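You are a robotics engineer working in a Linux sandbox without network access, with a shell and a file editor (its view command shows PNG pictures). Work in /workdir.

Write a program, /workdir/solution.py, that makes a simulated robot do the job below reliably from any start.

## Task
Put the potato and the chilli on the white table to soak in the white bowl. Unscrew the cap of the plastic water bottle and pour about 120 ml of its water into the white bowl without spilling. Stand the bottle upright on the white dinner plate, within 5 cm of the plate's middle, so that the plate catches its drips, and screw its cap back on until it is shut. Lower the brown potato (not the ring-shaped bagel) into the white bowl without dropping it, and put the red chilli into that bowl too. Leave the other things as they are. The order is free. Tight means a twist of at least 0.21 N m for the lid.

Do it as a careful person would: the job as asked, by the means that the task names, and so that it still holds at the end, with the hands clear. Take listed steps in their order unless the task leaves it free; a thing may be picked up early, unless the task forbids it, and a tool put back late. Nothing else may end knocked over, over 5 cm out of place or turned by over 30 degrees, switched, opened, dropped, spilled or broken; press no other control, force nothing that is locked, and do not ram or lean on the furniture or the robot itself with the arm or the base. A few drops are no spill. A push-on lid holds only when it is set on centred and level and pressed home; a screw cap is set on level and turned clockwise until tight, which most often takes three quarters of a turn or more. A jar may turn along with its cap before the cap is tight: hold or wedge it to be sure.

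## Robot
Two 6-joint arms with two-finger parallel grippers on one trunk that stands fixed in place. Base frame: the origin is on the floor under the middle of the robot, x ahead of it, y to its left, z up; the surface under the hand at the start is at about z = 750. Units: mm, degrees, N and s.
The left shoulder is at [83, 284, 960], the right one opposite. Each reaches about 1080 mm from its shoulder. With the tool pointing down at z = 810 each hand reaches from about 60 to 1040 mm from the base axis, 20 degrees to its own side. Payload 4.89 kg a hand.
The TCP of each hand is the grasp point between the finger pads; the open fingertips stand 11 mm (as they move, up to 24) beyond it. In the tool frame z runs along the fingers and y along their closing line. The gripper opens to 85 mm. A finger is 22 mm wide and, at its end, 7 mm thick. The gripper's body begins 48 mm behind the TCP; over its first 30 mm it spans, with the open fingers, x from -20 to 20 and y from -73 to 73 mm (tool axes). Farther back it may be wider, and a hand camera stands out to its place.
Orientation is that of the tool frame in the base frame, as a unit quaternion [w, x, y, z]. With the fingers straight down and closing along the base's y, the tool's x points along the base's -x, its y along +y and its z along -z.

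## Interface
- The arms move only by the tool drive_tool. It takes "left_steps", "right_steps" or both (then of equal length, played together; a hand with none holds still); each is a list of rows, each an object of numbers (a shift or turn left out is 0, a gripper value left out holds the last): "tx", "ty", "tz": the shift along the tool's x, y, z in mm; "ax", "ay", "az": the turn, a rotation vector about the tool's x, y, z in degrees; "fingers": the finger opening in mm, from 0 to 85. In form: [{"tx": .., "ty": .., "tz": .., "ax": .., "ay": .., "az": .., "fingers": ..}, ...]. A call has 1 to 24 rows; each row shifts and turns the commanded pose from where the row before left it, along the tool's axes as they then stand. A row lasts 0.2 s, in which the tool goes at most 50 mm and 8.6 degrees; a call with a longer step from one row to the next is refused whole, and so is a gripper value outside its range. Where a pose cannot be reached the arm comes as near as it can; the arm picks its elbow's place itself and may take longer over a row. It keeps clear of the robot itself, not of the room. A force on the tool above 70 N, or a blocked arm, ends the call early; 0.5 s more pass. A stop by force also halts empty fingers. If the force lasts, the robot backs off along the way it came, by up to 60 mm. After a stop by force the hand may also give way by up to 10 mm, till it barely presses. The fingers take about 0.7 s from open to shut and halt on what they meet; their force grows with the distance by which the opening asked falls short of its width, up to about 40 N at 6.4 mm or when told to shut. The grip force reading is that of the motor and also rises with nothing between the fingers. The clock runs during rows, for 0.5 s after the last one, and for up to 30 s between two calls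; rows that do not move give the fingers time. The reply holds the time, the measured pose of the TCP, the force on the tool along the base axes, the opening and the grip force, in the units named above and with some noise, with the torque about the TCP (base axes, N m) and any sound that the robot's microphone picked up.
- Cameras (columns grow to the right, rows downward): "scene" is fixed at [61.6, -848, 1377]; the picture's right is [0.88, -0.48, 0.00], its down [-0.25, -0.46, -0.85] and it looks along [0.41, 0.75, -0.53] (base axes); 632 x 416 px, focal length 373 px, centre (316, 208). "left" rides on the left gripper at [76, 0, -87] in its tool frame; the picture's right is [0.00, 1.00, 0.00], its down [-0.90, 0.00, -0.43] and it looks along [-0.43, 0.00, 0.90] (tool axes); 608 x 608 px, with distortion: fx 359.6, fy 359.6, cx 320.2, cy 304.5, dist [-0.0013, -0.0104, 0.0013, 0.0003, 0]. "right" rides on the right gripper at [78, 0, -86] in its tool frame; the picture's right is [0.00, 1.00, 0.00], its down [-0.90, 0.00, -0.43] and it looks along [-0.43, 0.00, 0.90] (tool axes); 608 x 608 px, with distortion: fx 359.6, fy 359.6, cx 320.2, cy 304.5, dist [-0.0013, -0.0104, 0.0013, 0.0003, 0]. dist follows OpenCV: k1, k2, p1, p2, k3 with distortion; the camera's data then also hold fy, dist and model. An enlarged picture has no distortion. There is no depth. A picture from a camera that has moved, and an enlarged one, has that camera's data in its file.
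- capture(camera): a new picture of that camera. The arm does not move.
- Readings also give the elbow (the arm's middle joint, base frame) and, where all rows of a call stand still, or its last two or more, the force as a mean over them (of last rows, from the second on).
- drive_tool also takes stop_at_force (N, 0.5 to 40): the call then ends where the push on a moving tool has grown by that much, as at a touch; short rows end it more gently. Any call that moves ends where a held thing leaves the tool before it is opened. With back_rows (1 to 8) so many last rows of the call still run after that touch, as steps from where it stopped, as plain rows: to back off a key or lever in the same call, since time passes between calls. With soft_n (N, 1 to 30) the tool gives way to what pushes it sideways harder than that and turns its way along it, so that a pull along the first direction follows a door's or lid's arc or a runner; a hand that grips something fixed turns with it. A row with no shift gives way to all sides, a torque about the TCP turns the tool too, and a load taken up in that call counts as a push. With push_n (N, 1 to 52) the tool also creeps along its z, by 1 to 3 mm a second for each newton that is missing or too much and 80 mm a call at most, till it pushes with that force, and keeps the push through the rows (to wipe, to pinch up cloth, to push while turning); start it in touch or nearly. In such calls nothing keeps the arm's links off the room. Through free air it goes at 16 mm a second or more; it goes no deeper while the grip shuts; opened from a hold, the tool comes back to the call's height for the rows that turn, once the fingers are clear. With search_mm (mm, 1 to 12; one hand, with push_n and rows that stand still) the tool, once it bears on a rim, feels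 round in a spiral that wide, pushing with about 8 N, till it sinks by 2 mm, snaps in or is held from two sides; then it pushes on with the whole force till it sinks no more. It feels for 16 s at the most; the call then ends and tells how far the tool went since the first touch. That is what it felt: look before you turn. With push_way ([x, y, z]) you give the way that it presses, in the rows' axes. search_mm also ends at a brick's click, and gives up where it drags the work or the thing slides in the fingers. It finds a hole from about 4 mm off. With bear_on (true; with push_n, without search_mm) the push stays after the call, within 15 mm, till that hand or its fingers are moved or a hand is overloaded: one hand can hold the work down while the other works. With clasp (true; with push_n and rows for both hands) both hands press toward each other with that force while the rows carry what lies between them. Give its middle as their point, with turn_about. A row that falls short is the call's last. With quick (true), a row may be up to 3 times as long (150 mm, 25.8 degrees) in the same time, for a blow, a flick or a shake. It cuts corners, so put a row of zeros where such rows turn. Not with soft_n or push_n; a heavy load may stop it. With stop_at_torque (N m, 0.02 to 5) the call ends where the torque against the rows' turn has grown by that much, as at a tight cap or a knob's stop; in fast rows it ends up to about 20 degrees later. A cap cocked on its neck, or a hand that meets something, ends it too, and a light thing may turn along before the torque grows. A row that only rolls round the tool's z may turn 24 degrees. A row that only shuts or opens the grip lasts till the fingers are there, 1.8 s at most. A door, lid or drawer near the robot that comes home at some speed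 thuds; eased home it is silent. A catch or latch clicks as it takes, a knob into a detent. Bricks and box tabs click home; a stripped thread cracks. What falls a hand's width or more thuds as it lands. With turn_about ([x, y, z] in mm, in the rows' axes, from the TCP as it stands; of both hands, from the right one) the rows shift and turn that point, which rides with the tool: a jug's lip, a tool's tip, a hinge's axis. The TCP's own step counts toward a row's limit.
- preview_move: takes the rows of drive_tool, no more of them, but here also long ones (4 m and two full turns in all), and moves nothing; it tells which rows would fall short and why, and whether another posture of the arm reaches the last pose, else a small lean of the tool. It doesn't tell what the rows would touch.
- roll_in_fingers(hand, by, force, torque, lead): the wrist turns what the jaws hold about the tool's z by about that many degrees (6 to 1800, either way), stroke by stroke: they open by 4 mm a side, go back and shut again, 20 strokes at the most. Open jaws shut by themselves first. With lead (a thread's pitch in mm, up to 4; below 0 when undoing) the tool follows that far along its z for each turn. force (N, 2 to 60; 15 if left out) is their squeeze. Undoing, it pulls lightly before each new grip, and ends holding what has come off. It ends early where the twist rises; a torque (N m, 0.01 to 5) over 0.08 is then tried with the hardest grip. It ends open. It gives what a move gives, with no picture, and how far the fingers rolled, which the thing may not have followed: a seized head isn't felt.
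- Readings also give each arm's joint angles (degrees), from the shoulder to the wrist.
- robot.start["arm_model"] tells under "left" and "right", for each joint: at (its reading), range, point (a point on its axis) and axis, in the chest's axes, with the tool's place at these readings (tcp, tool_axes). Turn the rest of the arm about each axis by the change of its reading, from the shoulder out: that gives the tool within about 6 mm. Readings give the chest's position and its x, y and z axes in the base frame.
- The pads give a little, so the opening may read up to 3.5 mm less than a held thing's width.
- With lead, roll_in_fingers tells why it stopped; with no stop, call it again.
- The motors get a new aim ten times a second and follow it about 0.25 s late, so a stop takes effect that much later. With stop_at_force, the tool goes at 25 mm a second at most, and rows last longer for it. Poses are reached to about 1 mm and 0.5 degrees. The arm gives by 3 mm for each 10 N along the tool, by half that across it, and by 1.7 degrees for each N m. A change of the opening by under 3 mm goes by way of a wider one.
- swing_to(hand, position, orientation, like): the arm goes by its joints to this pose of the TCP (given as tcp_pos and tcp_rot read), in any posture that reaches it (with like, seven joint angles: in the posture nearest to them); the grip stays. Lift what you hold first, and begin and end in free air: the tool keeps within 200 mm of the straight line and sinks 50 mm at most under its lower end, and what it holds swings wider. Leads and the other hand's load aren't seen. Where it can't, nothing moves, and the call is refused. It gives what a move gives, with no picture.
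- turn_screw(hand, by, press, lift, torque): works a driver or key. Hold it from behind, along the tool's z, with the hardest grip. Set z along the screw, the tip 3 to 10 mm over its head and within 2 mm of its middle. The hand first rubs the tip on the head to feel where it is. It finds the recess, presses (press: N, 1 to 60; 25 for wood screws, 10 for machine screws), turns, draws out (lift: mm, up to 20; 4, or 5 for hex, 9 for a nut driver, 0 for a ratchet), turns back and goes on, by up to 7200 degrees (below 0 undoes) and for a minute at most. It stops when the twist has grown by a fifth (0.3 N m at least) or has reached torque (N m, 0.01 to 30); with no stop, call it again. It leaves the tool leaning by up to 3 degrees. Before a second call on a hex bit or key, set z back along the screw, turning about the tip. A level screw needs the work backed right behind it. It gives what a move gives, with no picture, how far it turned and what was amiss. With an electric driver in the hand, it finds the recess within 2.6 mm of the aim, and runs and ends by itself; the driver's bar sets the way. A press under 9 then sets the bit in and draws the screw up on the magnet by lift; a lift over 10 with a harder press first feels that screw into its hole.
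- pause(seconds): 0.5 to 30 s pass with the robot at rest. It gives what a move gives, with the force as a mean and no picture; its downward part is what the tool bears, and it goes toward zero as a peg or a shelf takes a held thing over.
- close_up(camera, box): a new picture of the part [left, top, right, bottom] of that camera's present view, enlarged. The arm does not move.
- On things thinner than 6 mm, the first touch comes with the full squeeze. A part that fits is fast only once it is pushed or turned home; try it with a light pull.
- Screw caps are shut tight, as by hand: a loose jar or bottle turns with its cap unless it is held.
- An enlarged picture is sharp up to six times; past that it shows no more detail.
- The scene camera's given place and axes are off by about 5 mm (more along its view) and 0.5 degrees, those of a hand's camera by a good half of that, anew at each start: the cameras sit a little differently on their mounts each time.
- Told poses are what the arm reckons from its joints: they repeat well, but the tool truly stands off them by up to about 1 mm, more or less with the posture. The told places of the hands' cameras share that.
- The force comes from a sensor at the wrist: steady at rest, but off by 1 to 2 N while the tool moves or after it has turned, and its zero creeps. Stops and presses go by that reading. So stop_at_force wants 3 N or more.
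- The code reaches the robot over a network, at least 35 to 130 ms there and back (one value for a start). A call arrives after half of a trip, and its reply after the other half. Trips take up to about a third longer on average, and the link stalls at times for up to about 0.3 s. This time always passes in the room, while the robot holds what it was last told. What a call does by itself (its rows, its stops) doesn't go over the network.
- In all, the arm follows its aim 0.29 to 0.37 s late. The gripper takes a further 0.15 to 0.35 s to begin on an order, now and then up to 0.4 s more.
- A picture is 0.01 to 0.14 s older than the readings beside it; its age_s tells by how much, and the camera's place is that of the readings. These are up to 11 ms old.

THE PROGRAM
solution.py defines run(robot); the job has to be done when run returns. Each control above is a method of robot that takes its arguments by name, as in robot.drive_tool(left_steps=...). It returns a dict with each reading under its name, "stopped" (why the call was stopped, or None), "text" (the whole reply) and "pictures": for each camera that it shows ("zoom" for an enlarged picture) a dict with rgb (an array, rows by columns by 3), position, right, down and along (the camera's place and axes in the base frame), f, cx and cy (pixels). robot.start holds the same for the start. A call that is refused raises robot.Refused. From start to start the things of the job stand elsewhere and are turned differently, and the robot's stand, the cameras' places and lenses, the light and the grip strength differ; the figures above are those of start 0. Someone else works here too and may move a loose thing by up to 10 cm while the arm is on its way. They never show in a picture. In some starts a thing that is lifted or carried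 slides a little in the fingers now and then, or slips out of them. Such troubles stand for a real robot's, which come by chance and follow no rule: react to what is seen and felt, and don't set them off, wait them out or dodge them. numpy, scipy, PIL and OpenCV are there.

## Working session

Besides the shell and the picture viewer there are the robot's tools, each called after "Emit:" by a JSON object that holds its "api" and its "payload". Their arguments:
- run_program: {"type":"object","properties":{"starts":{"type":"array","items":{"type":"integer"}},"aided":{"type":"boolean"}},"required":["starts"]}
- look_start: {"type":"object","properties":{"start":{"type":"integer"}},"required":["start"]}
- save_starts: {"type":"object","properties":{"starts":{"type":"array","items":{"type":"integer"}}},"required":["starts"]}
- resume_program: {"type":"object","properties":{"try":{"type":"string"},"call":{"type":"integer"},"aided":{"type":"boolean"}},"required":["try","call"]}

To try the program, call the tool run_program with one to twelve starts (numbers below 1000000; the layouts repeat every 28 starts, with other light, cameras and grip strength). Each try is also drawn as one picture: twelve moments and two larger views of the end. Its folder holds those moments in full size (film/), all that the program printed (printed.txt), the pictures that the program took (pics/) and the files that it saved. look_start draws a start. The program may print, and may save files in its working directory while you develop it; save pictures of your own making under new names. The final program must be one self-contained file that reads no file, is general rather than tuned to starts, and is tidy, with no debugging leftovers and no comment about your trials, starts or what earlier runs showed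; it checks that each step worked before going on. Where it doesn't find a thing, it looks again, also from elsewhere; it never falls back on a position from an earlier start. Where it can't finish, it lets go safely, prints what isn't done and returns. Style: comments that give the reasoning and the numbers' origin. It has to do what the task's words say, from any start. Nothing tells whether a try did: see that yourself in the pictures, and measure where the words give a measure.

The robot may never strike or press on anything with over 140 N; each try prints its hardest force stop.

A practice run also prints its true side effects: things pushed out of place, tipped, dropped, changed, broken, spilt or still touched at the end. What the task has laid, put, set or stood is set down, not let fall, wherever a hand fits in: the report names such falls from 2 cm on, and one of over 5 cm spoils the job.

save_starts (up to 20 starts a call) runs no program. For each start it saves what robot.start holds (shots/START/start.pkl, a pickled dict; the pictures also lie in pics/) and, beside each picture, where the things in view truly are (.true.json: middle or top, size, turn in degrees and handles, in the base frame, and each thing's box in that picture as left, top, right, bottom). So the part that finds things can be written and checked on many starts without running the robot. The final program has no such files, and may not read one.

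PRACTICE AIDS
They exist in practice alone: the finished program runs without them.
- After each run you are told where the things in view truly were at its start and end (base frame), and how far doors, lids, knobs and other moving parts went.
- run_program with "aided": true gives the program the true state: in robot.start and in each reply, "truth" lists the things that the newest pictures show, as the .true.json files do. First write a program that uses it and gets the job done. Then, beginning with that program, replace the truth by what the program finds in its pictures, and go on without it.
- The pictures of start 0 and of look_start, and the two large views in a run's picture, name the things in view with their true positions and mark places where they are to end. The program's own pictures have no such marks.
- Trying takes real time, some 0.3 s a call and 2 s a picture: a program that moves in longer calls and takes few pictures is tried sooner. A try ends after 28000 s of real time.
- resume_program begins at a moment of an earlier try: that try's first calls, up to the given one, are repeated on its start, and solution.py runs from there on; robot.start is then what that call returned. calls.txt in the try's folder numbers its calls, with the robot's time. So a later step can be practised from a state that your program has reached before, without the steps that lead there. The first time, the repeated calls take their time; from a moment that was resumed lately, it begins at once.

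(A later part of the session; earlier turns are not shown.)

```bash
cd /workdir/dev && cat src/3_vision.py
```

```text
# ---------------------------------------------------------------------------------------------
# Seeing
# ---------------------------------------------------------------------------------------------
Sighting = namedtuple("Sighting", "place score footprint", defaults=(None,))


class Grid:
    """Level cells over a part of the table."""

    def __init__(self, low, high, cell):
        self.cell = cell
        self.places = np.stack(np.meshgrid(np.arange(low[0], high[0], cell),
                                           np.arange(low[1], high[1], cell), indexing="ij"), -1)

    @classmethod
    def around(cls, place, reach, cell):
        return cls(np.subtract(place[:2], reach), np.add(place[:2], reach), cell)

    @classmethod
    def workspace(cls, cell):
        """All that lies ahead of the robot within reach of a hand or its wrist."""
        return cls((80.0, -950.0), (1250.0, 950.0), cell)

    def at(self, height):
        return np.dstack([self.places, np.full(self.places.shape[:2], TABLE + height)])


class Photo:
    """A picture of a hand's camera, with that hand's pose and opening when it was taken."""

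    def __init__(self, picture, pose, opening, mount_error=(0.0, 0.0, 0.0), in_the_way=()):
        self.rgb = np.asarray(picture["rgb"])
        self.pose, self.opening, self.in_the_way = pose, opening, in_the_way
        self.axes = np.array([picture["right"], picture["down"], picture["along"]], float)
        self.origin = picture["position"] + np.asarray(mount_error) @ self.axes
        self.focal = picture["f"]
        self.centre = np.array([picture["cx"], picture["cy"]])
        self.distortion = np.asarray(picture.get("dist", np.zeros(5)), float)

    def bend(self, flat):
        """The lens's distortion (OpenCV's model) of points on the plane at unit depth."""
        k1, k2, p1, p2, k3 = self.distortion
        x, y = np.clip(flat[..., 0], -1.2, 1.2), np.clip(flat[..., 1], -1.2, 1.2)
        r2 = x * x + y * y
        radial = r2 * (k1 + r2 * (k2 + r2 * k3))
        return np.stack([x * radial + 2 * p1 * x * y + p2 * (r2 + 2 * x * x),
                         y * radial + 2 * p2 * x * y + p1 * (r2 + 2 * y * y)], -1)

    def pixels(self, points):
        local = (points - self.origin) @ self.axes.T
        flat = local[..., :2] / np.maximum(local[..., 2:], 1e-3)
        return np.clip(self.centre + self.focal * (flat + self.bend(flat)), -1e4, 1e4)

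    def rays(self, pixels):
        flat = (pixels - self.centre) / self.focal
        return (flat - self.bend(flat)) @ self.axes[:2] + self.axes[2]

    def on_level(self, pixels, height):
        rays = self.rays(pixels)
        return self.origin + rays * (TABLE + height - self.origin[2]) / rays[..., 2:]

    def sample(self, points, *layers):
        """The values of per-pixel layers where a sheet of points appears; 0 outside."""
        where = self.pixels(points).astype(np.float32)
        return [cv2.remap(layer.astype(np.float32), where, None, cv2.INTER_LINEAR)
                for layer in layers]

    def covered_by(self, balls):
        """The pixels that these balls cover."""
        mask = np.zeros(self.rgb.shape[:2], np.uint8)
        for ball in balls:
            way = ball[:3] - self.origin
            if way @ self.axes[2] > ball[3] + 10:
                across = np.linalg.svd(way[None])[2][1:]
                outline = self.pixels(ball[:3] + ball[3] * circle(16)[:, :2] @ across)
                cv2.fillConvexPoly(mask, np.round(outline).astype(np.int32), 1)
        return mask > 0

    @cached_property
    def clear(self):
        """The pixels that the robot and what it holds do not hide."""
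        hand = placed(hand_balls(round(self.opening)), self.pose) + (0, 0, 0, 3)
        mask = ~self.covered_by([*hand, *self.in_the_way])
        mask[int(self.centre[1] + 0.55 * self.focal):] = False       # the palm, 29 degrees down
        mask[:2] = mask[:, :2] = mask[:, -2:] = False
        return mask

    @cached_property
    def colour(self):
        """RGB without the camera's colour cast, the white table being about 1."""
        smooth = cv2.GaussianBlur(self.rgb.astype(np.float32), (0, 0), 0.8)
        some = smooth[self.clear][::11]
        top, mean = some.max(1), some.mean(1)
        white = max(np.percentile(mean, 80), 1.0)
        # Table, crockery, walls and floor are all neutral; burnt-out pixels have lost the cast.
        neutral = (top < 248) & (mean > 0.55 * white) & (np.ptp(some, axis=1) < 0.25 * top)
        cast = np.median(some[neutral] / mean[neutral, None], 0) if neutral.sum() > 50 else 1.0
        return (np.minimum(smooth / cast, 255 / np.max(cast)) / white).astype(np.float32)

    @cached_property
    def hsv(self):
        return cv2.split(cv2.cvtColor(self.colour, cv2.COLOR_RGB2HSV))

    def tinted(self, hue, spread, saturation, value=0.15):
        h, s, v = self.hsv
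        return (abs((h - hue + 180) % 360 - 180) < spread) & (s > saturation) & (v > value)

    @cached_property
    def masks(self):
        """The pixels that have the colour of each thing (hues: 222, 36 and 358 degrees)."""
        return {"cap": self.tinted(222, 16, 0.3), "neck": self.tinted(222, 16, 0.22, 0.1),
                "potato": self.tinted(35, 13, 0.26), "chilli": self.tinted(356, 16, 0.27)}


def disc(radius):
    size = 2 * max(int(round(radius)), 1) + 1
    return cv2.getStructuringElement(cv2.MORPH_ELLIPSE, (size, size))


def grown(mask, radius):
    return cv2.dilate(mask.astype(np.uint8), disc(radius)) > 0


def depth_inside(mask):
    """For each cell of a mask, how many cells it lies from the mask's edge."""
    return cv2.distanceTransform(mask.astype(np.uint8), cv2.DIST_L2, 5)


def mount_error(photos):
    """How far a hand's camera truly sits from its told place, along the camera's axes.

    The open fingertips are at known places in the tool frame, so where they appear tells where
    the camera is. The brightest of several pictures shows them against the white table.
    """
    photo = photos[0]
    bright = np.max([p.rgb.max(2) for p in photos], axis=0).astype(np.float32)
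    bright = cv2.GaussianBlur(bright, (0, 0), 1.0)
    steps = np.arange(-28, 28.1, 0.25)                               # 9 mm: thrice the usual error
    shifts = np.stack(np.meshgrid(steps, steps), -1)
    half = photo.opening / 2
    corners = np.array([(11, half + 7.6, 0), (10, half + 7.6, 9.3), (10, half, 9.3),
                        (-9, half, 10.8), (-11, half, 7), (-11, half, -4)])
    equations, seen = [], []
    for sign in (-1, 1):
        points = photo.pose.point + (corners * (1, sign, 1)) @ photo.pose.axes.T
        outline = photo.pixels(points)
        contrast = np.zeros(shifts.shape[:2])
        for start, end in zip(outline, outline[1:]):
            along = (end - start) / np.linalg.norm(end - start)
            outward = sign * np.array([-along[1], along[0]])
            for pixel in np.linspace(start, end, int(np.linalg.norm(end - start) / 3) + 2)[1:-1]:
                for way in (-1, 1):
                    where = (shifts + pixel + way * outward).astype(np.float32)
                    contrast += way * cv2.remap(bright, where, None, cv2.INTER_CUBIC)
        x, y, depth = photo.axes @ (points[2:4].mean(0) - photo.origin)
        equations += [(-1, 0, x / depth), (0, -1, y / depth)]
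        seen += list(shifts.reshape(-1, 2)[contrast.argmax()] * depth / photo.focal)
    return np.linalg.lstsq(np.array(equations), np.array(seen), rcond=None)[0]


def find_rim(photos, grid, radius, height, keep_off=None):
    """The middle of a white dish with a rim of that radius and height, or None.

    White on white leaves only faint edges, so an edge counts by its direction, hardly by its
    strength. Only a rim at the right height falls on the same cells in all pictures.
    """
    span = np.arange(-int(radius / grid.cell) - 4, int(radius / grid.cell) + 5) * grid.cell
    offsets = span[:, None] + 1j * span[None, :]
    ring = np.exp(-0.5 * ((abs(offsets) - radius) / 1.5) ** 2)
    ring /= ring.sum()
    inside = abs(offsets) < 0.9 * radius
    fit, seen, light, area = 0.0, 0.0, 0.0, 1e-3
    for photo in photos:
        grey, clear = photo.sample(grid.at(height), photo.colour.mean(2), photo.clear)
        clear = ~grown(clear < 0.99, 3)
        slope = (ndimage.gaussian_filter(grey, 0.8, order=(1, 0))
                 + 1j * ndimage.gaussian_filter(grey, 0.8, order=(0, 1)))
        edges = clear * slope ** 2 / (abs(slope) ** 2 + 0.012 ** 2)  # 0.012: above the grain
        fit = fit + edges
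        seen = seen + clear
        light = light + clear * (grey > 0.55)
    fit = fftconvolve(fit, ring * np.exp(-2j * np.angle(offsets)), "same").real
    score = fit / np.maximum(fftconvolve(seen, ring, "same"), 0.8 * np.sqrt(len(photos)))
    score *= fftconvolve(light, inside, "same") > 0.6 * (fftconvolve(seen, inside, "same") + area)
    if keep_off is not None:
        score *= np.linalg.norm(grid.places - keep_off[0], axis=2) > keep_off[1]
    best = np.unravel_index(score.argmax(), score.shape)
    if score[best] < 0.25:
        return None
    near = np.linalg.norm(grid.places - grid.places[best], axis=2) < 6
    weight = np.maximum(score[near] - 0.7 * score[best], 0)
    return Sighting(weight @ grid.places[near] / weight.sum(), float(score[best]))


def blobs(photo, grid, name, height, core):
    """The wholly visible patches of a thing's colour, as they would lie at that height.

    Patches that touch are parted where they are narrower than twice core. Each is given as its
    cells' places, its greatest thickness and the share of it that is holes.
    """
    mask, clear = photo.sample(grid.at(height), photo.masks[name], photo.clear)
    hidden = grown(clear < 0.5, 1)
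    mask = (mask > 0.5) & (clear >= 0.5)
    filled = ndimage.binary_fill_holes(
        cv2.morphologyEx(mask.astype(np.uint8), cv2.MORPH_CLOSE, disc(2 / grid.cell)))
    depth = depth_inside(filled) * grid.cell
    labels, count = ndimage.label(depth > core, np.ones((3, 3)))
    if not count:
        return
    distance, nearest = ndimage.distance_transform_edt(labels == 0, return_indices=True)
    labels = labels[tuple(nearest)] * (filled & (distance * grid.cell < 1.3 * core + 2))
    for label in range(1, count + 1):
        cells = labels == label
        if (cells & hidden).sum() * grid.cell < 8:
            yield grid.places[cells], 2 * depth[cells].max(), 1 - mask[cells].mean()


def long_axis(footprint):
    """The level unit vector along which a patch is longest."""
    return np.linalg.eigh(np.cov(footprint.T))[1][:, 1]


def likeness(*misfits):
    """1 for a perfect match; each misfit is given in units of its tolerance."""
    return float(np.exp(-0.5 * np.sum(np.square(misfits))))


def sightings(photo, grid, name):
    """All that looks like the cap, the potato or the chilli in a picture.

    Size and shape tell them from things of the same colour: the bagel is over 100 mm wide and
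    has a hole, the apple is thick, the carrot long, the roll of tape a thin ring.
    """
    height, core = {"cap": (CAP_TOP - 6, 10), "potato": (24, 21), "chilli": (9, 1)}[name]
    found = []
    for footprint, thickness, holes in blobs(photo, grid, name, height, core):
        if len(footprint) < 20:
            continue
        length = np.ptp(footprint @ long_axis(footprint))
        if name == "cap":
            score = likeness((thickness - 33) / 5, (length - 38) / 10)
        elif name == "potato":
            score = likeness((thickness - 63) / 8, (length - 86) / 10, holes / 0.03)
        else:
            score = likeness((thickness - 18) / 5, (length - 86) / 15)
        if score > 0.1:
            found.append(Sighting(footprint.mean(0), score, footprint))
    return found


def find_by_colour(photos, grid, name):
    """The sighting that most pictures agree on, from the one that looks down on it best."""
    found = [(photo, sighting) for photo in photos for sighting in sightings(photo, grid, name)]
    if not found:
        return None

    def support(sighting):
        return sum(s.score for _, s in found if apart(s.place, sighting.place) < 25)

    best = max((sighting for _, sighting in found), key=support)
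    _, chosen = min(((p, s) for p, s in found if apart(s.place, best.place) < 25),
                    key=lambda ps: apart(ps[0].origin, ps[1].place) - 500 * ps[1].score)
    return chosen._replace(score=support(best))


def find_in_bowl(photos, bowl, name):
    """What shows of the potato or the chilli within the bowl's rim, or None."""
    grid = Grid.around(bowl, BOWL_RADIUS, 1.0)
    points = grid.at(WATER_LINE)
    best = np.zeros((0, 2))
    for photo in photos:
        at_rim = photo.on_level(photo.pixels(points), BOWL_HEIGHT)[..., :2]
        inside = np.max([np.linalg.norm(each - bowl, axis=2) for each in (grid.places, at_rim)], 0) < 68
        footprint = grid.places[inside & (photo.sample(points, photo.masks[name] & photo.clear)[0] > 0.5)]
        best = max(best, footprint, key=len)
    share = len(best) / (0.75 * SIZES[name][0] * SIZES[name][1])     # the other thing may hide much of it
    return Sighting(best.mean(0), share, best) if share > 0.15 else None


def find_cap_top(photo, near, foot):
    """The middle of the cap to a fraction of a mm, seen from close above, or None.

    The outline's far half is that of the cap's top alone; its side and the ring show below it.
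    """
    grid = Grid.around(near, 130, 0.5)
    for footprint, thickness, _ in blobs(photo, grid, "cap", foot + CAP_TOP - 1, 10):
        if abs(thickness - 2 * CAP_RADIUS) < 5:
            away = bearing(footprint.mean(0) - photo.origin[:2])
            ways = np.array([heading(away + angle)[:2] for angle in range(-90, 91, 10)])
            reach = (footprint @ ways.T).max(0)
            radius = (reach[0] + reach[-1]) / 2
            if abs(radius - CAP_RADIUS) < 2.5:
                return np.linalg.lstsq(ways, reach - radius, rcond=None)[0]
    return None


def blue_bands(photo):
    """The pixels of each whole blue patch; patches that barely touch are also given singly."""
    blue = photo.masks["neck"].astype(np.uint8)
    for radius in (2, 5, 8):
        _, labels, stats, _ = cv2.connectedComponentsWithStats(
            cv2.morphologyEx(blue, cv2.MORPH_OPEN, disc(radius)), connectivity=4)
        for label in np.flatnonzero((stats[:, cv2.CC_STAT_TOP] > 0) & (stats[:, cv2.CC_STAT_WIDTH] > 30)):
            yield np.argwhere(labels == label)[:, ::-1]


def find_ring(photo):
    """The middle of the bottle's seal ring in the tool frame, seen from the side, or None.

    A blue band's edges give its bearing and its distance. The ring is the band that then comes
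    out 4 mm tall and near its height; the cap is 13 mm tall, and the label is far lower.
    """
    camera = (photo.origin - photo.pose.point) @ photo.pose.axes
    best, best_score = None, 0.03
    for pixels in blue_bands(photo):
        rays = photo.rays(pixels) @ photo.pose.axes
        angles = np.arctan2(rays[:, 1], rays[:, 2])
        middle = (angles.min() + angles.max()) / 2
        distance = RING_RADIUS / np.sin(np.ptp(angles) / 2)
        to_front = distance * np.cos(angles - middle) - np.sqrt(
            np.maximum(RING_RADIUS ** 2 - (distance * np.sin(angles - middle)) ** 2, 0))
        heights = camera[0] + to_front * rays[:, 0] / np.hypot(rays[:, 1], rays[:, 2])
        low, height, high = np.percentile(heights, (25, 50, 75))
        for tall, over, trust in ((4.3, 0, 1), (13, 9.8, 0.3), (19, 7.5, 0.3)):  # ring, cap, or both
            score = trust * likeness(np.log(2 * (high - low) / tall) / 0.2,
                                     (height - over - RING_HEIGHT + GRIP_HEIGHT) / 15)
            if score > best_score:
                best_score = score
                best = np.array([height - over, camera[1] + distance * np.sin(middle),
                                 camera[2] + distance * np.cos(middle)])
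    return best


def find_cap_gap(photo, ring):
    """How many mm of bare neck show between the seal ring and the cap: 7 without a cap."""
    points = ring + np.stack(np.meshgrid(np.arange(0, 9, 0.1), np.arange(-5, 6), -RING_RADIUS), -1)[:, :, 0]
    blue, = photo.sample(photo.pose.point + points @ photo.pose.axes.T, photo.masks["neck"])
    return float(9 * (1 - blue.mean()))


def find_water_level(photo, bottle):
    """The height of the water in the upright bottle, whose foot and axes are given, or None.

    From above the surface is a teal disc. The label may hide its near side, so the far edge is
    sought: the level at which a circle has most teal just within it and least just beyond it.
    """
    red, green, blue = cv2.split(cv2.GaussianBlur(photo.colour, (0, 0), 1.0))
    teal = np.clip(np.minimum(2 * green - red - blue, blue - red) / (green + 0.05), 0, 0.08) / 0.08
    levels = np.arange(40.0, 175.0, 0.25)
    radii = np.interp(levels, *np.transpose(WATER_PROFILE))
    away = bearing(bottle.point - photo.origin)
    ways = np.array([heading(away + angle) for angle in range(-50, 51, 2)])
    middles = bottle.point + levels[:, None] * bottle.axes[:, 2]
    edge = middles[:, None] + radii[:, None, None] * ways
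    within = np.mean([photo.sample(edge - d * UP, teal)[0] for d in (0.5, 1.5, 2.5, 4)], (0, 2))
    beyond = np.mean([photo.sample(edge + d * UP, teal)[0] for d in (0.5, 1.5, 2.5, 4)], (0, 2))
    step = within - beyond
    return float(levels[step.argmax()]) if step.max() > 0.25 else None


def find_table(photos, grid):
    """Which cells lie on the table: the hull of the largest white patch."""
    white = np.any([photo.sample(grid.at(0), photo.colour.min(2) * photo.clear)[0] > 0.75
                    for photo in photos], axis=0)
    labels, count = ndimage.label(ndimage.binary_opening(white, iterations=2))
    if not count:
        return np.ones(white.shape, bool)
    largest = np.argwhere(labels == 1 + np.bincount(labels.ravel())[1:].argmax())
    hull = cv2.convexHull(largest[:, ::-1].astype(np.int32))
    return grown(cv2.fillConvexPoly(np.zeros(white.shape, np.uint8), hull, 1), 1)


def find_clutter(photos, places, known):
    """Points on the things over these places, other than the known ones (balls).

    A point may be solid if every picture shows something coloured or dark there. Seen from
    above that leaves too much, so a thing is also taken to be no taller than it is wide, and a
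    small one (fruit, dishes, tools: under 250 mm long) to be 85 mm tall at most.
    """
    heights = np.concatenate([np.arange(4, 90, 8), np.arange(100, 260, 15)])
    points = np.array([np.column_stack([places, np.full(len(places), TABLE + height)])
                       for height in heights])
    solid, carved = np.zeros((2, *points.shape[:2]), bool)
    for photo in photos:
        _, saturation, value = photo.hsv
        clear = photo.clear & ~photo.covered_by(known)
        thing = (saturation > 0.18) & (value > 0.6) | (saturation > 0.33) | (value < 0.3)
        thing = cv2.morphologyEx((thing & clear).astype(np.uint8), cv2.MORPH_CLOSE, disc(2)) > 0
        mm_per_pixel = (photo.origin[2] - TABLE) / photo.focal
        holes, _ = ndimage.label(~thing)
        thing |= clear & (np.bincount(holes.ravel()) * mm_per_pixel ** 2 < 2000)[holes]   # glints
        inside = depth_inside(thing)
        tallest = np.zeros(inside.shape, np.float32)
        for width in (4, 8, 14, 20, 28, 36, 46, 58, 72):
            radius = width / 2 / mm_per_pixel
            if inside.max() >= radius:
                tallest[depth_inside(inside < radius) <= radius + 1] = 1.2 * width
        _, labels, stats, _ = cv2.connectedComponentsWithStats((tallest > 50).astype(np.uint8))
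        large = stats[:, 2:4].max(1) * mm_per_pixel > 250
        tallest[large[labels] & (labels > 0)] = heights[-1]
        tallest, thing, clear = photo.sample(points, tallest, grown(thing, 1), clear)
        solid |= (clear > 0.5) & (heights[:, None] <= tallest)
        carved |= (clear > 0.5) & (thing < 0.5)
    solid &= ~carved
    solid[heights > 85] &= solid[heights < 40].any(0)                # what is tall stands on something
    return points[solid]
```

```bash
cd /workdir/dev && cat src/4_table.py src/5_arm.py
```

```text
# ---------------------------------------------------------------------------------------------
# What is known of the table, and how much room it leaves
# ---------------------------------------------------------------------------------------------
def revolved(profile, spacing):
    """Points on the surface that a (radius, height) profile sweeps round the upright."""
    rings = [point for start, end in zip(profile, profile[1:])
             for point in np.linspace(start, end, int(apart(start, end) / spacing) + 2)]
    return np.concatenate([radius * circle(int(2 * np.pi * radius / spacing) + 1) + height * UP
                           for radius, height in rings])


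SHAPES = {"bowl": revolved(BOWL_INSIDE + BOWL_OUTSIDE, 4), "plate": revolved(PLATE_TOP, 10),
          "bottle": revolved([(radius, height) for height, radius in BOTTLE_PROFILE]
                             + [(CAP_RADIUS, CAP_TOP), (0, CAP_TOP)], 8)}
# The beam that the arms are bolted to and the pole between them, as the cameras show them.
STAND = np.array([(x, y, 800) for x in range(-60, 200, 20) for y in range(-560, 561, 20)]
                 + [(50, y, z) for y in (-30, 0, 30) for z in range(800, 1600, 20)], float)


def bottle_balls(foot, axis=UP):
    heights = np.array([24, 50, 75, 100, 125, 150, 170, 188, 204])
    return np.column_stack([foot + heights[:, None] * axis,
                            np.interp(heights, *np.transpose(BOTTLE_PROFILE)) + 2])


HELD_BOTTLE = bottle_balls(np.array([-GRIP_HEIGHT, 0, 0]), np.array([1.0, 0, 0]))   # tool frame


def vegetable_balls(name, footprint, floor=0.0):
    """Balls of the thing's thickness that fill its footprint."""
    radius = SIZES[name][2] / 2
    middle, along = footprint.mean(0), long_axis(footprint)
    across = np.array([-along[1], along[0]])
    lengthwise, crosswise = (footprint - middle) @ along, (footprint - middle) @ across
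    balls = []
    for at in np.linspace(lengthwise.min() + radius, lengthwise.max() - radius, 9):
        cut = crosswise[np.argsort(abs(lengthwise - at))[:max(len(footprint) // 20, 4)]]
        centre, spare = (cut.min() + cut.max()) / 2, np.ptp(cut) / 2 - radius
        for aside in ((centre - spare, centre + spare) if name == "potato" else (centre,)):
            balls.append((*above(middle + at * along + aside * across, floor + radius), radius))
    balls = np.array(balls)
    if name == "chilli":                   # the thin stalk goes on from the thick end, nearer the middle
        end, inner = balls[[-1, -3], :3] if lengthwise.max() < -lengthwise.min() else balls[[0, 2], :3]
        way = heading(bearing(end - inner))
        balls = np.vstack([balls] + [(*end + out * way, 3) for out in (16, 24, 32)])
    return balls


def bowl_overlap(balls, bowl):
    """How far each ball must rise to come clear of the inside of the bowl (below 0: may sink)."""
    radii = np.arange(0.0, BOWL_RADIUS + 1)
    heights = TABLE + np.interp(radii, *np.transpose(BOWL_INSIDE))
    out = np.linalg.norm(balls[:, :2] - bowl, axis=1)
    chord = balls[:, 3:] ** 2 - (out[:, None] - radii) ** 2
    return np.where(chord > 0, heights + np.sqrt(abs(chord)), -np.inf).max(1) - balls[:, 2]


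def heap_overlap(balls, heap):
    """How far the balls must rise to come clear of a heap of balls under them."""
    level = np.linalg.norm(balls[:, None, :2] - heap[:, :2], axis=2)
    chord = (balls[:, 3:] + heap[:, 3]) ** 2 - level ** 2
    return np.max(np.where(chord > 0, heap[:, 2] + np.sqrt(abs(chord)) - balls[:, 2:3], -np.inf))


def water_volume(level, tilt=0.0, aside=0.0):
    """The ml in the bottle under a level surface.

    The surface passes the bottle's axis at that height, or that far aside of it on the low side.
    """
    heights = np.arange(WATER_PROFILE[0][0], MOUTH_HEIGHT, 0.25)
    radii = np.interp(heights, *np.transpose(WATER_PROFILE))
    fill = np.clip(((level - heights) / np.tan(np.radians(max(tilt, 0.1))) - aside) / radii, -1, 1)
    return 0.25e-3 * np.sum(radii ** 2 * (np.arccos(-fill) + fill * np.sqrt(1 - fill ** 2)))


def tilt_that_keeps(volume):
    """The tilt at which just that much water stays under the lip."""
    tilts = np.arange(100.0, 30.0, -1.0)
    return float(np.interp(volume, [water_volume(MOUTH_HEIGHT, tilt, WATER_PROFILE[-1][1])
                                    for tilt in tilts], tilts))


def tilt_that_pours(volume, amount, rate, hold):
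    """The tilt that pours that amount, if reached at rate (degrees/s) and held for hold seconds.

    The lip is a weir: the flow goes with the 1.5th power of the tilt beyond the one that keeps
    the water, and is 3.1 ml/s at one degree (2 mm of head) for a mouth of this size.
    """
    volumes = np.linspace(volume - 2 * amount - 20, volume, 8)
    keeping = [tilt_that_keeps(each) for each in volumes]
    tilts = keeping[-1] + np.arange(0, 25, 0.25)
    ends, left = (tilts - tilts[0]) / rate + hold, np.full(len(tilts), volume)
    for time in np.arange(0, ends[-1], 0.05):
        over = np.minimum(tilts[0] + rate * time, tilts) - np.interp(left, volumes, keeping)
        left -= 0.05 * 3.1 * np.maximum(over, 0) ** 1.5 * (time < ends)
    return float(np.interp(amount, volume - left, tilts))


class Table:
    """Where the things were last seen."""

    def __init__(self):
        self.places = {}                   # by name; a thing in a hand has none
        self.balls = {}                    # the shapes of the potato and the chilli
        self.clutter = np.zeros((0, 3))
        self.cells = np.zeros((0, 2))      # places that are on the table top
        self.trees = {}

    def put(self, name, place, balls=None):
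        self.places[name] = np.array(place[:2], float)
        if balls is not None:
            self.balls[name] = balls
        self.trees.clear()

    def remove(self, name):
        self.places.pop(name, None)
        self.balls.pop(name, None)
        self.trees.clear()

    def set_clutter(self, points):
        self.clutter = points
        self.trees.clear()

    def floor(self, place):
        """The height of what a thing at that place stands on."""
        for name, radius, profile in (("bowl", BOWL_RADIUS, BOWL_INSIDE),
                                      ("plate", PLATE_RADIUS, PLATE_TOP)):
            if name in self.places and apart(place, self.places[name]) < 0.85 * radius:
                return float(np.interp(apart(place, self.places[name]), *np.transpose(profile)))
        return 0.0

    def in_bowl(self, name):
        return name in self.places and apart(self.places[name], self.places["bowl"]) < 60

    def known_balls(self):
        """Balls round the things that are not clutter, with a margin for their shadows."""
        balls = [ball + (0, 0, 0, 7) for shape in self.balls.values() for ball in shape]
        if "bottle" in self.places:
            place = self.places["bottle"]
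            balls += list(bottle_balls(above(place, self.floor(place))) + (0, 0, 0, 9))
        return balls

    def room(self, balls, without=()):
        """The least distance of the balls from the things on the table and the robot's stand."""
        if without not in self.trees:
            points = [STAND, self.clutter]
            points += [SHAPES[name] + above(place, self.floor(place) if name == "bottle" else 0)
                       for name, place in self.places.items()
                       if name in SHAPES and name not in without]
            self.trees[without] = cKDTree(np.concatenate(points))
        # Nothing farther off than 150 mm matters, and the search is much quicker for it.
        distances, _ = self.trees[without].query(balls[:, :3], distance_upper_bound=150)
        return min([np.min(np.minimum(distances, 150) - balls[:, 3])]
                   + [gap(balls, shape) for name, shape in self.balls.items() if name not in without])


# ---------------------------------------------------------------------------------------------
# Moving
# ---------------------------------------------------------------------------------------------
Posture = namedtuple("Posture", "pose joints")
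NOTHING = np.zeros((0, 4))


def posture(side, pose, wrist):
    """The pose with its joint angles, if it is clear of their ends and of the wrist's singularity."""
    joints = solve_joints(side, pose, wrist)
    if joints is None or joint_room(joints) < 6 or abs(joints[4]) < 14:
        return None
    return Posture(pose, joints)


def wrist_of(joints):
    return 1 if joints[4] > 0 else -1


def between(a, b, share):
    """The pose that share of the straight way from a to b."""
    twist = Rotation.from_matrix(a.axes.T @ b.axes).as_rotvec()
    return Pose(a.point + share * (b.point - a.point),
                a.axes @ Rotation.from_rotvec(share * twist).as_matrix())


def paced(poses, step, spin):
    """The way through the poses, cut into rows of at most step mm and spin degrees."""
    efforts = [max(np.linalg.norm(b.point - a.point) / step, angle_between(a.axes, b.axes) / spin, 1e-6)
               for a, b in zip(poses, poses[1:])]
    marks = np.concatenate([[0], np.cumsum(efforts)])
    # Half a row at each end eases the start and the stop.
    shares = np.array([0.5] + [1.0] * int(marks[-1]) + [0.5])
    places = np.interp(np.cumsum(shares) / shares.sum() * marks[-1], marks, np.arange(len(poses)))
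    legs = np.minimum(places.astype(int), len(poses) - 2)
    return [between(poses[leg], poses[leg + 1], place - leg) for leg, place in zip(legs, places)]


def rows_through(poses):
    """drive_tool's rows from the first pose through the others."""
    return [dict(zip(("tx", "ty", "tz", "ax", "ay", "az"), map(float, [
        *(b.point - a.point) @ a.axes,
        *Rotation.from_matrix(a.axes.T @ b.axes).as_rotvec(degrees=True)])))
        for a, b in zip(poses, poses[1:])]


class Link:
    """The robot, and its latest readings."""

    def __init__(self, robot):
        self.robot, self.readings = robot, dict(robot.start)

    def call(self, control, **arguments):
        try:
            reply = getattr(self.robot, control)(**arguments)
        except self.robot.Refused as refusal:
            raise Trouble(f"{control} was refused: {refusal}") from refusal
        self.readings.update(reply)
        return reply


class Arm:
    """One arm with its hand and camera."""

    def __init__(self, link, side):
        self.link, self.side = link, side
        self.aim = self.pose               # rows go on from the commanded pose, not the measured one
        self.holds, self.load, self.held_width = None, NOTHING, OPEN
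        self.mount_error = np.zeros(3)

    def reading(self, name):
        return self.link.readings[f"{self.side}_{name}"]

    @property
    def pose(self):
        w, x, y, z = self.reading("tcp_rot")
        return Pose(np.array(self.reading("tcp_pos"), float), Rotation.from_quat([x, y, z, w]).as_matrix())

    @property
    def joints(self):
        return np.delete(self.reading("joint angles"), 2)            # the third is always 0

    @property
    def width(self):
        return float(np.clip(self.reading("grip_width"), 0, OPEN + 1))

    @property
    def wrist(self):
        return wrist_of(self.joints)

    @property
    def posture(self):
        return Posture(self.aim, self.joints)

    def effort(self, choice):
        """A choice's cost with that of getting to it."""
        return choice.cost + travel_cost(self.joints, choice.postures[0].joints)

    def drive(self, rows, **options):
        """Play rows whose end the robot decides, and go on from where the tool then is."""
        reply = self.link.call("drive_tool", **{f"{self.side}_steps": rows}, **options)
        self.aim = self.pose
        self.check_hold()
        return reply["stopped"]

    def check_hold(self):
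        if self.holds and self.width < 0.5 * self.held_width:
            name = self.holds
            self.take(None, NOTHING)
            raise Slipped(f"the {name} slipped out of the {self.side} hand")

    def roll(self, **arguments):
        reply = self.link.call("roll_in_fingers", hand=self.side, **arguments)
        self.aim = self.pose
        return reply

    def follow(self, poses, step=45.0, spin=8.0, fingers=None, **options):
        """Move through the poses; returns why the robot stopped early, or None."""
        way = paced([self.aim, *poses], step, spin)
        for first in range(0, len(way), 24):
            part = way[first:first + 24]
            rows = rows_through([self.aim, *part])
            if fingers is not None and not first:
                rows[0]["fingers"] = float(fingers)
            stopped = self.drive(rows, **options)
            if stopped:
                return stopped
            if np.linalg.norm(self.pose.point - part[-1].point) < 6:
                self.aim = part[-1]
        return None

    def shift(self, by, **options):
        return self.follow([shifted(self.aim, by)], **options)

    def swing(self, goal):
        x, y, z, w = Rotation.from_matrix(goal.pose.axes).as_quat().tolist()
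        reply = self.link.call("swing_to", hand=self.side, position=goal.pose.point.tolist(),
                               orientation=[w, x, y, z], like=np.insert(goal.joints, 2, 0).tolist())
        self.aim = self.pose if reply["stopped"] else goal.pose
        return reply["stopped"]

    def grip(self, opening):
        """Shut or open the fingers to that opening; returns the opening that they reach."""
        self.link.call("drive_tool", **{f"{self.side}_steps": [{"fingers": float(min(opening, OPEN))}, {}]})
        return self.width

    def take(self, name, balls):
        """Note what the hand holds: a name, and its balls in the tool frame."""
        self.holds, self.load, self.held_width = name, balls, self.width

    def let_go(self, opening=OPEN):
        self.take(None, NOTHING)
        self.grip(opening)
```

```bash
cd /workdir/dev && cat src/6_plan.py
```

```text
# ---------------------------------------------------------------------------------------------
# Planning: every choice of a grip or a way is the cheapest one that the arm reaches with room
# ---------------------------------------------------------------------------------------------
CARRY_HEIGHT = GRIP_HEIGHT + 115.0         # the bottle's foot passes 30 mm over the tallest dish
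STAND_OFF = 85.0                           # from here the holder's camera sees the whole bottle
CAP_GRIP = CAP_TOP + 10.0                  # the TCP's height with the fingertips at the cap's lower edge
CAP_HOVER = 85.0                           # from here the neck is seen past a held cap
CAP_WIND = 150.0                           # the last joint's angle before screwing: 315 degrees to go
VEGETABLE_HOVER = 130.0
RELEASE = 9.0                              # opening by that much frees a thing and still fits the bowl
# The stream leaves the lip slowly and lands a little ahead of it, near the bowl's middle.
LIP_SHORT_OF_MIDDLE = 20.0

Choice = namedtuple("Choice", "cost postures detail", defaults=(None,))
Pour = namedtuple("Pour", "yaw way height")            # way: +1 tips the bottle to the tool's y


def cheapest(choices, key=lambda choice: choice.cost):
    return min(choices, key=key, default=None)


def travel_cost(joints_a, joints_b):
    return 0.15 * np.abs(joints_a - joints_b).max() + 25 * (wrist_of(joints_a) != wrist_of(joints_b))


def pour_pose(pour, bowl, tilt, mouth):
    """The holder's pose with the bottle tipped that far and its lip over the bowl."""
    level = pointing_level(pour.yaw)
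    axes = level @ turn("z", pour.way * tilt)
    short = LIP_SHORT_OF_MIDDLE + np.clip(80 - tilt, 0, 20)          # keeps the lower knuckle off the rim
    lip = above(bowl, pour.height) - short * pour.way * level[:, 1]
    return Pose(lip - axes @ (mouth + (0, pour.way * MOUTH_RADIUS, 0)), axes)


def pour_lead_in(pour, bowl, tilt, mouth):
    """From upright at carrying height to that tilt. The hand tips first and sinks after, since
    the lower finger's knuckle swings over the bowl's rim on the way."""
    end = pour_pose(pour, bowl, tilt, mouth)
    rise = TABLE + CARRY_HEIGHT - end.point[2]
    return [Pose(end.point + left * rise * UP, pointing_level(pour.yaw) @ turn("z", pour.way * share * tilt))
            for share, left in ((0, 1), (0.3, 1), (0.6, 0.7), (0.85, 0.35), (1, 0))]


class Planner:
    def __init__(self, table):
        self.table = table

    @staticmethod
    def body(side, joints, opening=OPEN, load=NOTHING):
        """Balls over an arm, its hand and its load, and how near these come to the arm's root."""
        pose, links = arm_chain(side, joints)
        hand = np.concatenate([hand_balls(round(opening)), load])
        root, forearm = link_balls(links[:3]), link_balls(links[3:5])
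        outer = np.concatenate([placed(hand, pose), link_balls(links[5:])])
        folded = min(gap(outer, root), gap(placed(hand[hand[:, 2] > -150], pose), forearm))
        return np.concatenate([outer, forearm, root[root[:, 2] > SHOULDER[2] + 1]]), folded

    def rooms(self, side, postures, opening=OPEN, load=NOTHING, without=(), others=None):
        """The least room in these postures: to the arm itself, to the table and to the other arm."""
        least = np.full(3, np.inf)
        for each in postures:
            balls, folded = self.body(side, each.joints, opening, load)
            large = balls[balls[:, 3] > 40]                          # fingers and loads may touch the table
            least = np.minimum(least, (
                folded + 10, min(self.table.room(balls, without), np.min(large[:, 2] - large[:, 3]) - TABLE),
                np.inf if others is None else gap(balls, others) - 15))
        return least

    def room(self, side, postures, **surroundings):
        return self.rooms(side, postures, **surroundings).min()

    def rate(self, side, poses, wrist, need, detail=None, **surroundings):
        """A Choice for going through these poses, or None without that much room."""
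        postures = []
        for pose in poses:
            postures.append(posture(side, pose, wrist))
            if postures[-1] is None:
                return None
        room = self.room(side, postures, **surroundings)
        if room < need:
            return None
        strain = max(max(30 - joint_room(p.joints), 0) + max(40 - abs(p.joints[4]), 0) for p in postures)
        return Choice(2 * max(need + 20 - room, 0) + strain, postures, detail)

    def bottle_grips(self, side, wrist):
        """Ways to come at the standing bottle from the side: high behind it, behind it, at it."""
        place = self.table.places["bottle"]
        for yaw in range(-180, 180, 10):
            at = Pose(above(place, self.table.floor(place) + GRIP_HEIGHT), pointing_level(yaw))
            lift = (CARRY_HEIGHT - GRIP_HEIGHT) * UP
            behind = backed_off(at, STAND_OFF)
            choice = self.rate(side, [shifted(behind, lift), behind, backed_off(at, STAND_OFF / 2), at,
                                      shifted(at, lift)], wrist, 10, without=("bottle",))
            if choice:
                yield choice

    def bottle_stands(self, side, wrist, place):
        """Ways to stand the held bottle at a place: over it, and down."""
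        for yaw in range(-180, 180, 10):
            poses = [Pose(above(place, height), pointing_level(yaw))
                     for height in (CARRY_HEIGHT, self.table.floor(place) + GRIP_HEIGHT)]
            choice = self.rate(side, poses + [backed_off(pose, STAND_OFF) for pose in poses[::-1]],
                               wrist, 10, without=("bottle",))
            if choice:
                yield choice

    def plate_stands(self, side, wrist):
        """As bottle_stands, on the plate: off its middle only as far as the reach demands."""
        plate = self.table.places["plate"]
        inward = heading(bearing(shoulder(side)[:2] - plate))[:2]
        for off in (0, 15, 28):
            for choice in self.bottle_stands(side, wrist, plate + off * inward):
                yield choice._replace(cost=choice.cost + 0.8 * off)

    @staticmethod
    def cap_posture(side, point, roll):
        """The capper straight down at that point, with its last joint at that angle, counted
        anticlockwise from above."""
        for yaw in (0, 90):
            joints = solve_joints(side, Pose(point, pointing_down(yaw)), 1)
            if joints is not None:
                return posture(side, Pose(point, pointing_down(
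                    yaw + roll + MIRROR[side][1, 1] * joints[5])), 1)
        return None

    def with_capper(self, side, stands):
        """Those of the stands at which the other hand can also work on the cap."""
        for stand in stands:
            down = stand.postures[1]
            cap = down.pose.point + (CAP_GRIP - GRIP_HEIGHT) * UP
            postures = [self.cap_posture(other(side), cap + rise * UP, roll) for rise, roll in
                        ((CAP_HOVER, CAP_WIND), (0, 160), (0, 80), (0, 0), (0, -80), (0, -160))]
            if any(each is None for each in postures):
                continue
            room = self.room(other(side), postures, opening=50, without=("bottle",),
                             others=self.body(side, down.joints, 63)[0])
            if room > 10:
                stretch = max(35 - postures[0].joints[2], 0)
                yield stand._replace(cost=stand.cost + max(35 - room, 0) + stretch)

    def cap_stands(self, side, wrist, fallback):
        """Stands for the work on the cap: on the plate, or else on the table near fallback."""
        stands = list(self.with_capper(side, self.plate_stands(side, wrist)))
        cells = self.table.cells
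        spots = sorted(cells[(np.round(cells / 8) % 10 == 0).all(1)], key=lambda c: apart(c, fallback))
        for spot in [fallback, *spots[:40]]:
            if stands:
                break
            well_on_table = np.sum(np.linalg.norm(cells - spot, axis=1) < 48) > 0.95 * np.pi * 6 ** 2
            free = self.table.room(bottle_balls(above(spot, 0)), ("bottle",))
            if spot is fallback and free > 5 or well_on_table and free > 25:
                stands = [stand._replace(cost=stand.cost + 40 + 0.1 * apart(spot, fallback))
                          for stand in self.with_capper(side, self.bottle_stands(side, wrist, spot))]
        return stands

    def pours(self, side, wrist, mouth):
        """Ways to pour, each with the lip as low as the hand's room allows."""
        bowl = self.table.places["bowl"]
        for yaw, way in itertools.product(range(-180, 180, 15), (-1, 1)):
            for over_rim in (45, 60, 75, 90):
                pour = Pour(yaw, way, BOWL_HEIGHT + over_rim)
                poses = pour_lead_in(pour, bowl, 69, mouth) + [pour_pose(pour, bowl, 92, mouth)]
                choice = self.rate(side, poses, wrist, 12, pour, opening=63, load=HELD_BOTTLE,
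                                   without=("bottle",))
                if choice:
                    yield choice._replace(cost=0.5 * choice.cost + over_rim - 45)
                    break

    def holder_plan(self, side, wrist):
        """The cheapest grip on the bottle for that hand, with all that follows counted in.

        The wrist stays bent the same way throughout, since turning it over would tip the bottle.
        """
        grips = list(self.bottle_grips(side, wrist))
        if not (grips and any(self.plate_stands(side, wrist))):
            return None
        pours = list(self.pours(side, wrist, np.array([MOUTH_HEIGHT - GRIP_HEIGHT, 0, 0])))
        stands = pours and [stand._replace(cost=stand.cost + self.onward(stand, pours))
                            for stand in self.cap_stands(side, wrist, self.table.places["bottle"])]
        if not stands:
            return None
        return cheapest(grip._replace(cost=grip.cost + self.onward(grip, stands)) for grip in grips)

    @staticmethod
    def onward(choice, following):
        return min(each.cost + travel_cost(choice.postures[0].joints, each.postures[0].joints)
                   for each in following)

    def vegetable_grips(self, side, name):
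        """Ways to take a lying thing across its length: over it, and at it.

        The hand leans only as far as its reach or the neighbours demand.
        """
        balls = self.table.balls[name]
        radius, floor = balls[0, 3], balls[0, 2] - balls[0, 3]
        if name == "potato":
            spots, width, openings = [(balls[:, :3].mean(0), balls[-2:].sum(0) - balls[:2].sum(0), 0)], 60, (OPEN, 74)
        else:                                                        # it is bent: take its way at the spot
            spots = [(balls[k, :3], balls[k + 1] - balls[k - 1], 6 * abs(k - 4)) for k in range(2, 7)]
            width, openings = 15, (40, 28)
        shut = hand_balls(width)
        candidates = []
        for (spot, along, cost), half, skew, lean, bank in itertools.product(
                spots, (0, 180), (0, -15, 15), (0, -10, 10, -20, 20, -30, 30, -40, 40), (0, -10, 10, -20, 20)):
            axes = pointing_down(bearing(along) + half + skew, lean) @ turn("x", bank)
            # The pads meet the thing at its middle, 15 mm from their ends if the table allows.
            at = Pose(spot - (fingertip_reach(width) - min(15, radius - 2)) * axes[:, 2], axes)
            tips = placed(shut, at)
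            at = shifted(at, max(floor + 2 - np.min(tips[:, 2] - tips[:, 3]), 0) * UP)
            if posture(side, at, 1):
                candidates.append((cost + 0.7 * abs(skew) + 0.6 * abs(lean) + 1.2 * abs(bank), at))
        best = np.inf
        for cost, at in sorted(candidates, key=lambda candidate: candidate[0]):
            if cost > best + 15:
                break
            for opening, tight in zip(openings, (0, 14)):
                choice = self.rate(side, [backed_off(at, VEGETABLE_HOVER), backed_off(at, 35), at], 1, -6,
                                   opening, opening=opening, without=(name,))
                if choice:
                    best = min(best, choice.cost + cost + tight)
                    yield choice._replace(cost=choice.cost + cost + tight)

    def bowl_drops(self, side, name, load, width, axes_at_grip):
        """Ways to lay the held thing into the bowl, as deep as it goes: over it, and in it.

        The first thing is laid aside of the middle, to leave space for the second.
        """
        bowl = self.table.places["bowl"]
        heap = [self.table.balls[each] for each in self.table.balls if self.table.in_bowl(each)]
        hand = hand_balls(round(min(width + RELEASE, OPEN))) + (0, 0, 0, 2)
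        upright = Rotation.align_vectors([-UP], [axes_at_grip[:, 2]])[0].as_rotvec()
        shares = (0, 0.35, 0.7, 1) if np.linalg.norm(upright) > 0.05 else (0,)
        middle = load[:, :3].mean(0)
        for yaw, share in itertools.product(range(-180, 180, 20), shares):
            axes = turn("z", yaw) @ Rotation.from_rotvec(share * upright).as_matrix() @ axes_at_grip
            if not posture(side, Pose(above(bowl, 40), axes), 1):
                continue
            ahead, aside = heading(bearing(axes[:, 0])), heading(bearing(axes[:, 1]))
            options = []
            for forth, off in itertools.product((-8, 0, 8), range(-42, 43, 6)):
                pose = Pose(above(bowl, 0) + forth * ahead + off * aside - axes @ middle, axes)
                thing, fingers = placed(load, pose), placed(hand, pose)
                rest = max(bowl_overlap(thing, bowl).max(), WATER_LINE - 5)
                stop = max([rest, bowl_overlap(fingers, bowl).max()]
                           + [heap_overlap(part, each) for each in heap for part in (thing, fingers)])
                cost = stop + 0.5 * (stop - rest) - (0 if heap else 0.9 * min(abs(off), 16))
                options.append((cost, shifted(pose, stop * UP)))
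            cost, pose = min(options, key=lambda option: option[0])
            choice = self.rate(side, [shifted(pose, VEGETABLE_HOVER * UP), pose], 1, 5,
                               opening=width + RELEASE, without=("bowl", "chilli", "potato"))
            if choice:
                yield choice._replace(cost=choice.cost + 3 * cost)

    def viewpoints(self, side, place, radius, opening, load, others):
        """Postures from which the hand's camera sees a circle round that place, past the other arm."""
        rim = above(place, 30) + radius * circle(12)
        for yaw, lean, distance in itertools.product(range(-150, 181, 30), (-10, 10, 25, 40), (400, 520, 640)):
            axes = pointing_down(yaw, lean)
            # 10 degrees ahead of the tool's z is the middle of the view that the fingers leave free.
            camera = above(place, 30) - distance * pointing_down(yaw, lean + 10)[:, 2]
            choice = self.rate(side, [Pose(camera - axes @ (77, 0, -87), axes)], 1, 30,
                               opening=opening, load=load, others=others)
            if choice:
                rays = (rim - camera) / np.linalg.norm(rim - camera, axis=1, keepdims=True)
                misses = np.linalg.norm(np.cross(rays[:, None], others[:, :3] - camera), axis=2)
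                hidden = (misses < others[:, 3] + 5).any(1).mean()
                if hidden < 0.7:
                    yield choice._replace(cost=choice.cost + 80 * hidden + 0.03 * distance + 0.2 * lean)

    def parks(self, side, opening, load, others):
        """Postures in which a hand waits, out of the other arm's way."""
        for x, y, height in itertools.product((300, 450, 600), (-330, -480, -630), (400, 520)):
            point = MIRROR[side] @ above((x, y), height)
            choice = self.rate(side, [Pose(point, pointing_down(bearing(point - shoulder(side))))], 1, 40,
                               opening=opening, load=load, others=others)
            if choice:
                yield choice

    def route(self, side, start, goal, **surroundings):
        """Postures from start to goal, in three legs (up, across, down), or None.

        Across, the joints turn evenly: that keeps a level hand level and a bottle upright.
        """
        swings = wrist_of(start.joints) != wrist_of(goal.joints)
        # swing_to may sink by 50 mm and takes its own way, so it is made well over all things.
        heights = ((400 if "bottle" in self.table.places else 300, 480, 560) if swings
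                   else (CARRY_HEIGHT, 300, 380, 480, 560))

        def free(leg):                     # an end may be close to things, but the leg must lead away
            return leg and all(self.rooms(side, leg, **surroundings)
                               >= np.minimum(15, self.rooms(side, leg[:1], **surroundings) - 5))

        best, best_room = None, 8.0
        for height in heights:
            up, down = self.rise(side, start, height), self.rise(side, goal, height)
            if not (free(up) and free(down)):
                continue
            count = int(np.abs(up[-1].joints - down[-1].joints).max() / 4) + 2
            across = [Posture(arm_chain(side, joints)[0], joints)
                      for joints in np.linspace(up[-1].joints, down[-1].joints, count)[1:-1]]
            room = self.room(side, across, **surroundings)
            if room > best_room:
                best, best_room = (up, across, down[::-1]), room
            if room > (50 if swings else 25):
                break
        return best

    @staticmethod
    def rise(side, start, height):
        """Postures straight up to that height, drawing in where the arm would be stretched out."""
        postures = [start]
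        inward = heading(bearing(shoulder(side) - start.pose.point))
        while postures[-1].pose.point[2] < TABLE + height - 1:
            last = postures[-1]
            lift = min(40.0, TABLE + height - last.pose.point[2]) * UP
            steps = (posture(side, shifted(last.pose, lift + draw * inward), wrist_of(start.joints))
                     for draw in (0, 15, 30, 50))
            postures.append(next((step for step in steps if step), None))
            if postures[-1] is None:
                return None
        return postures
```

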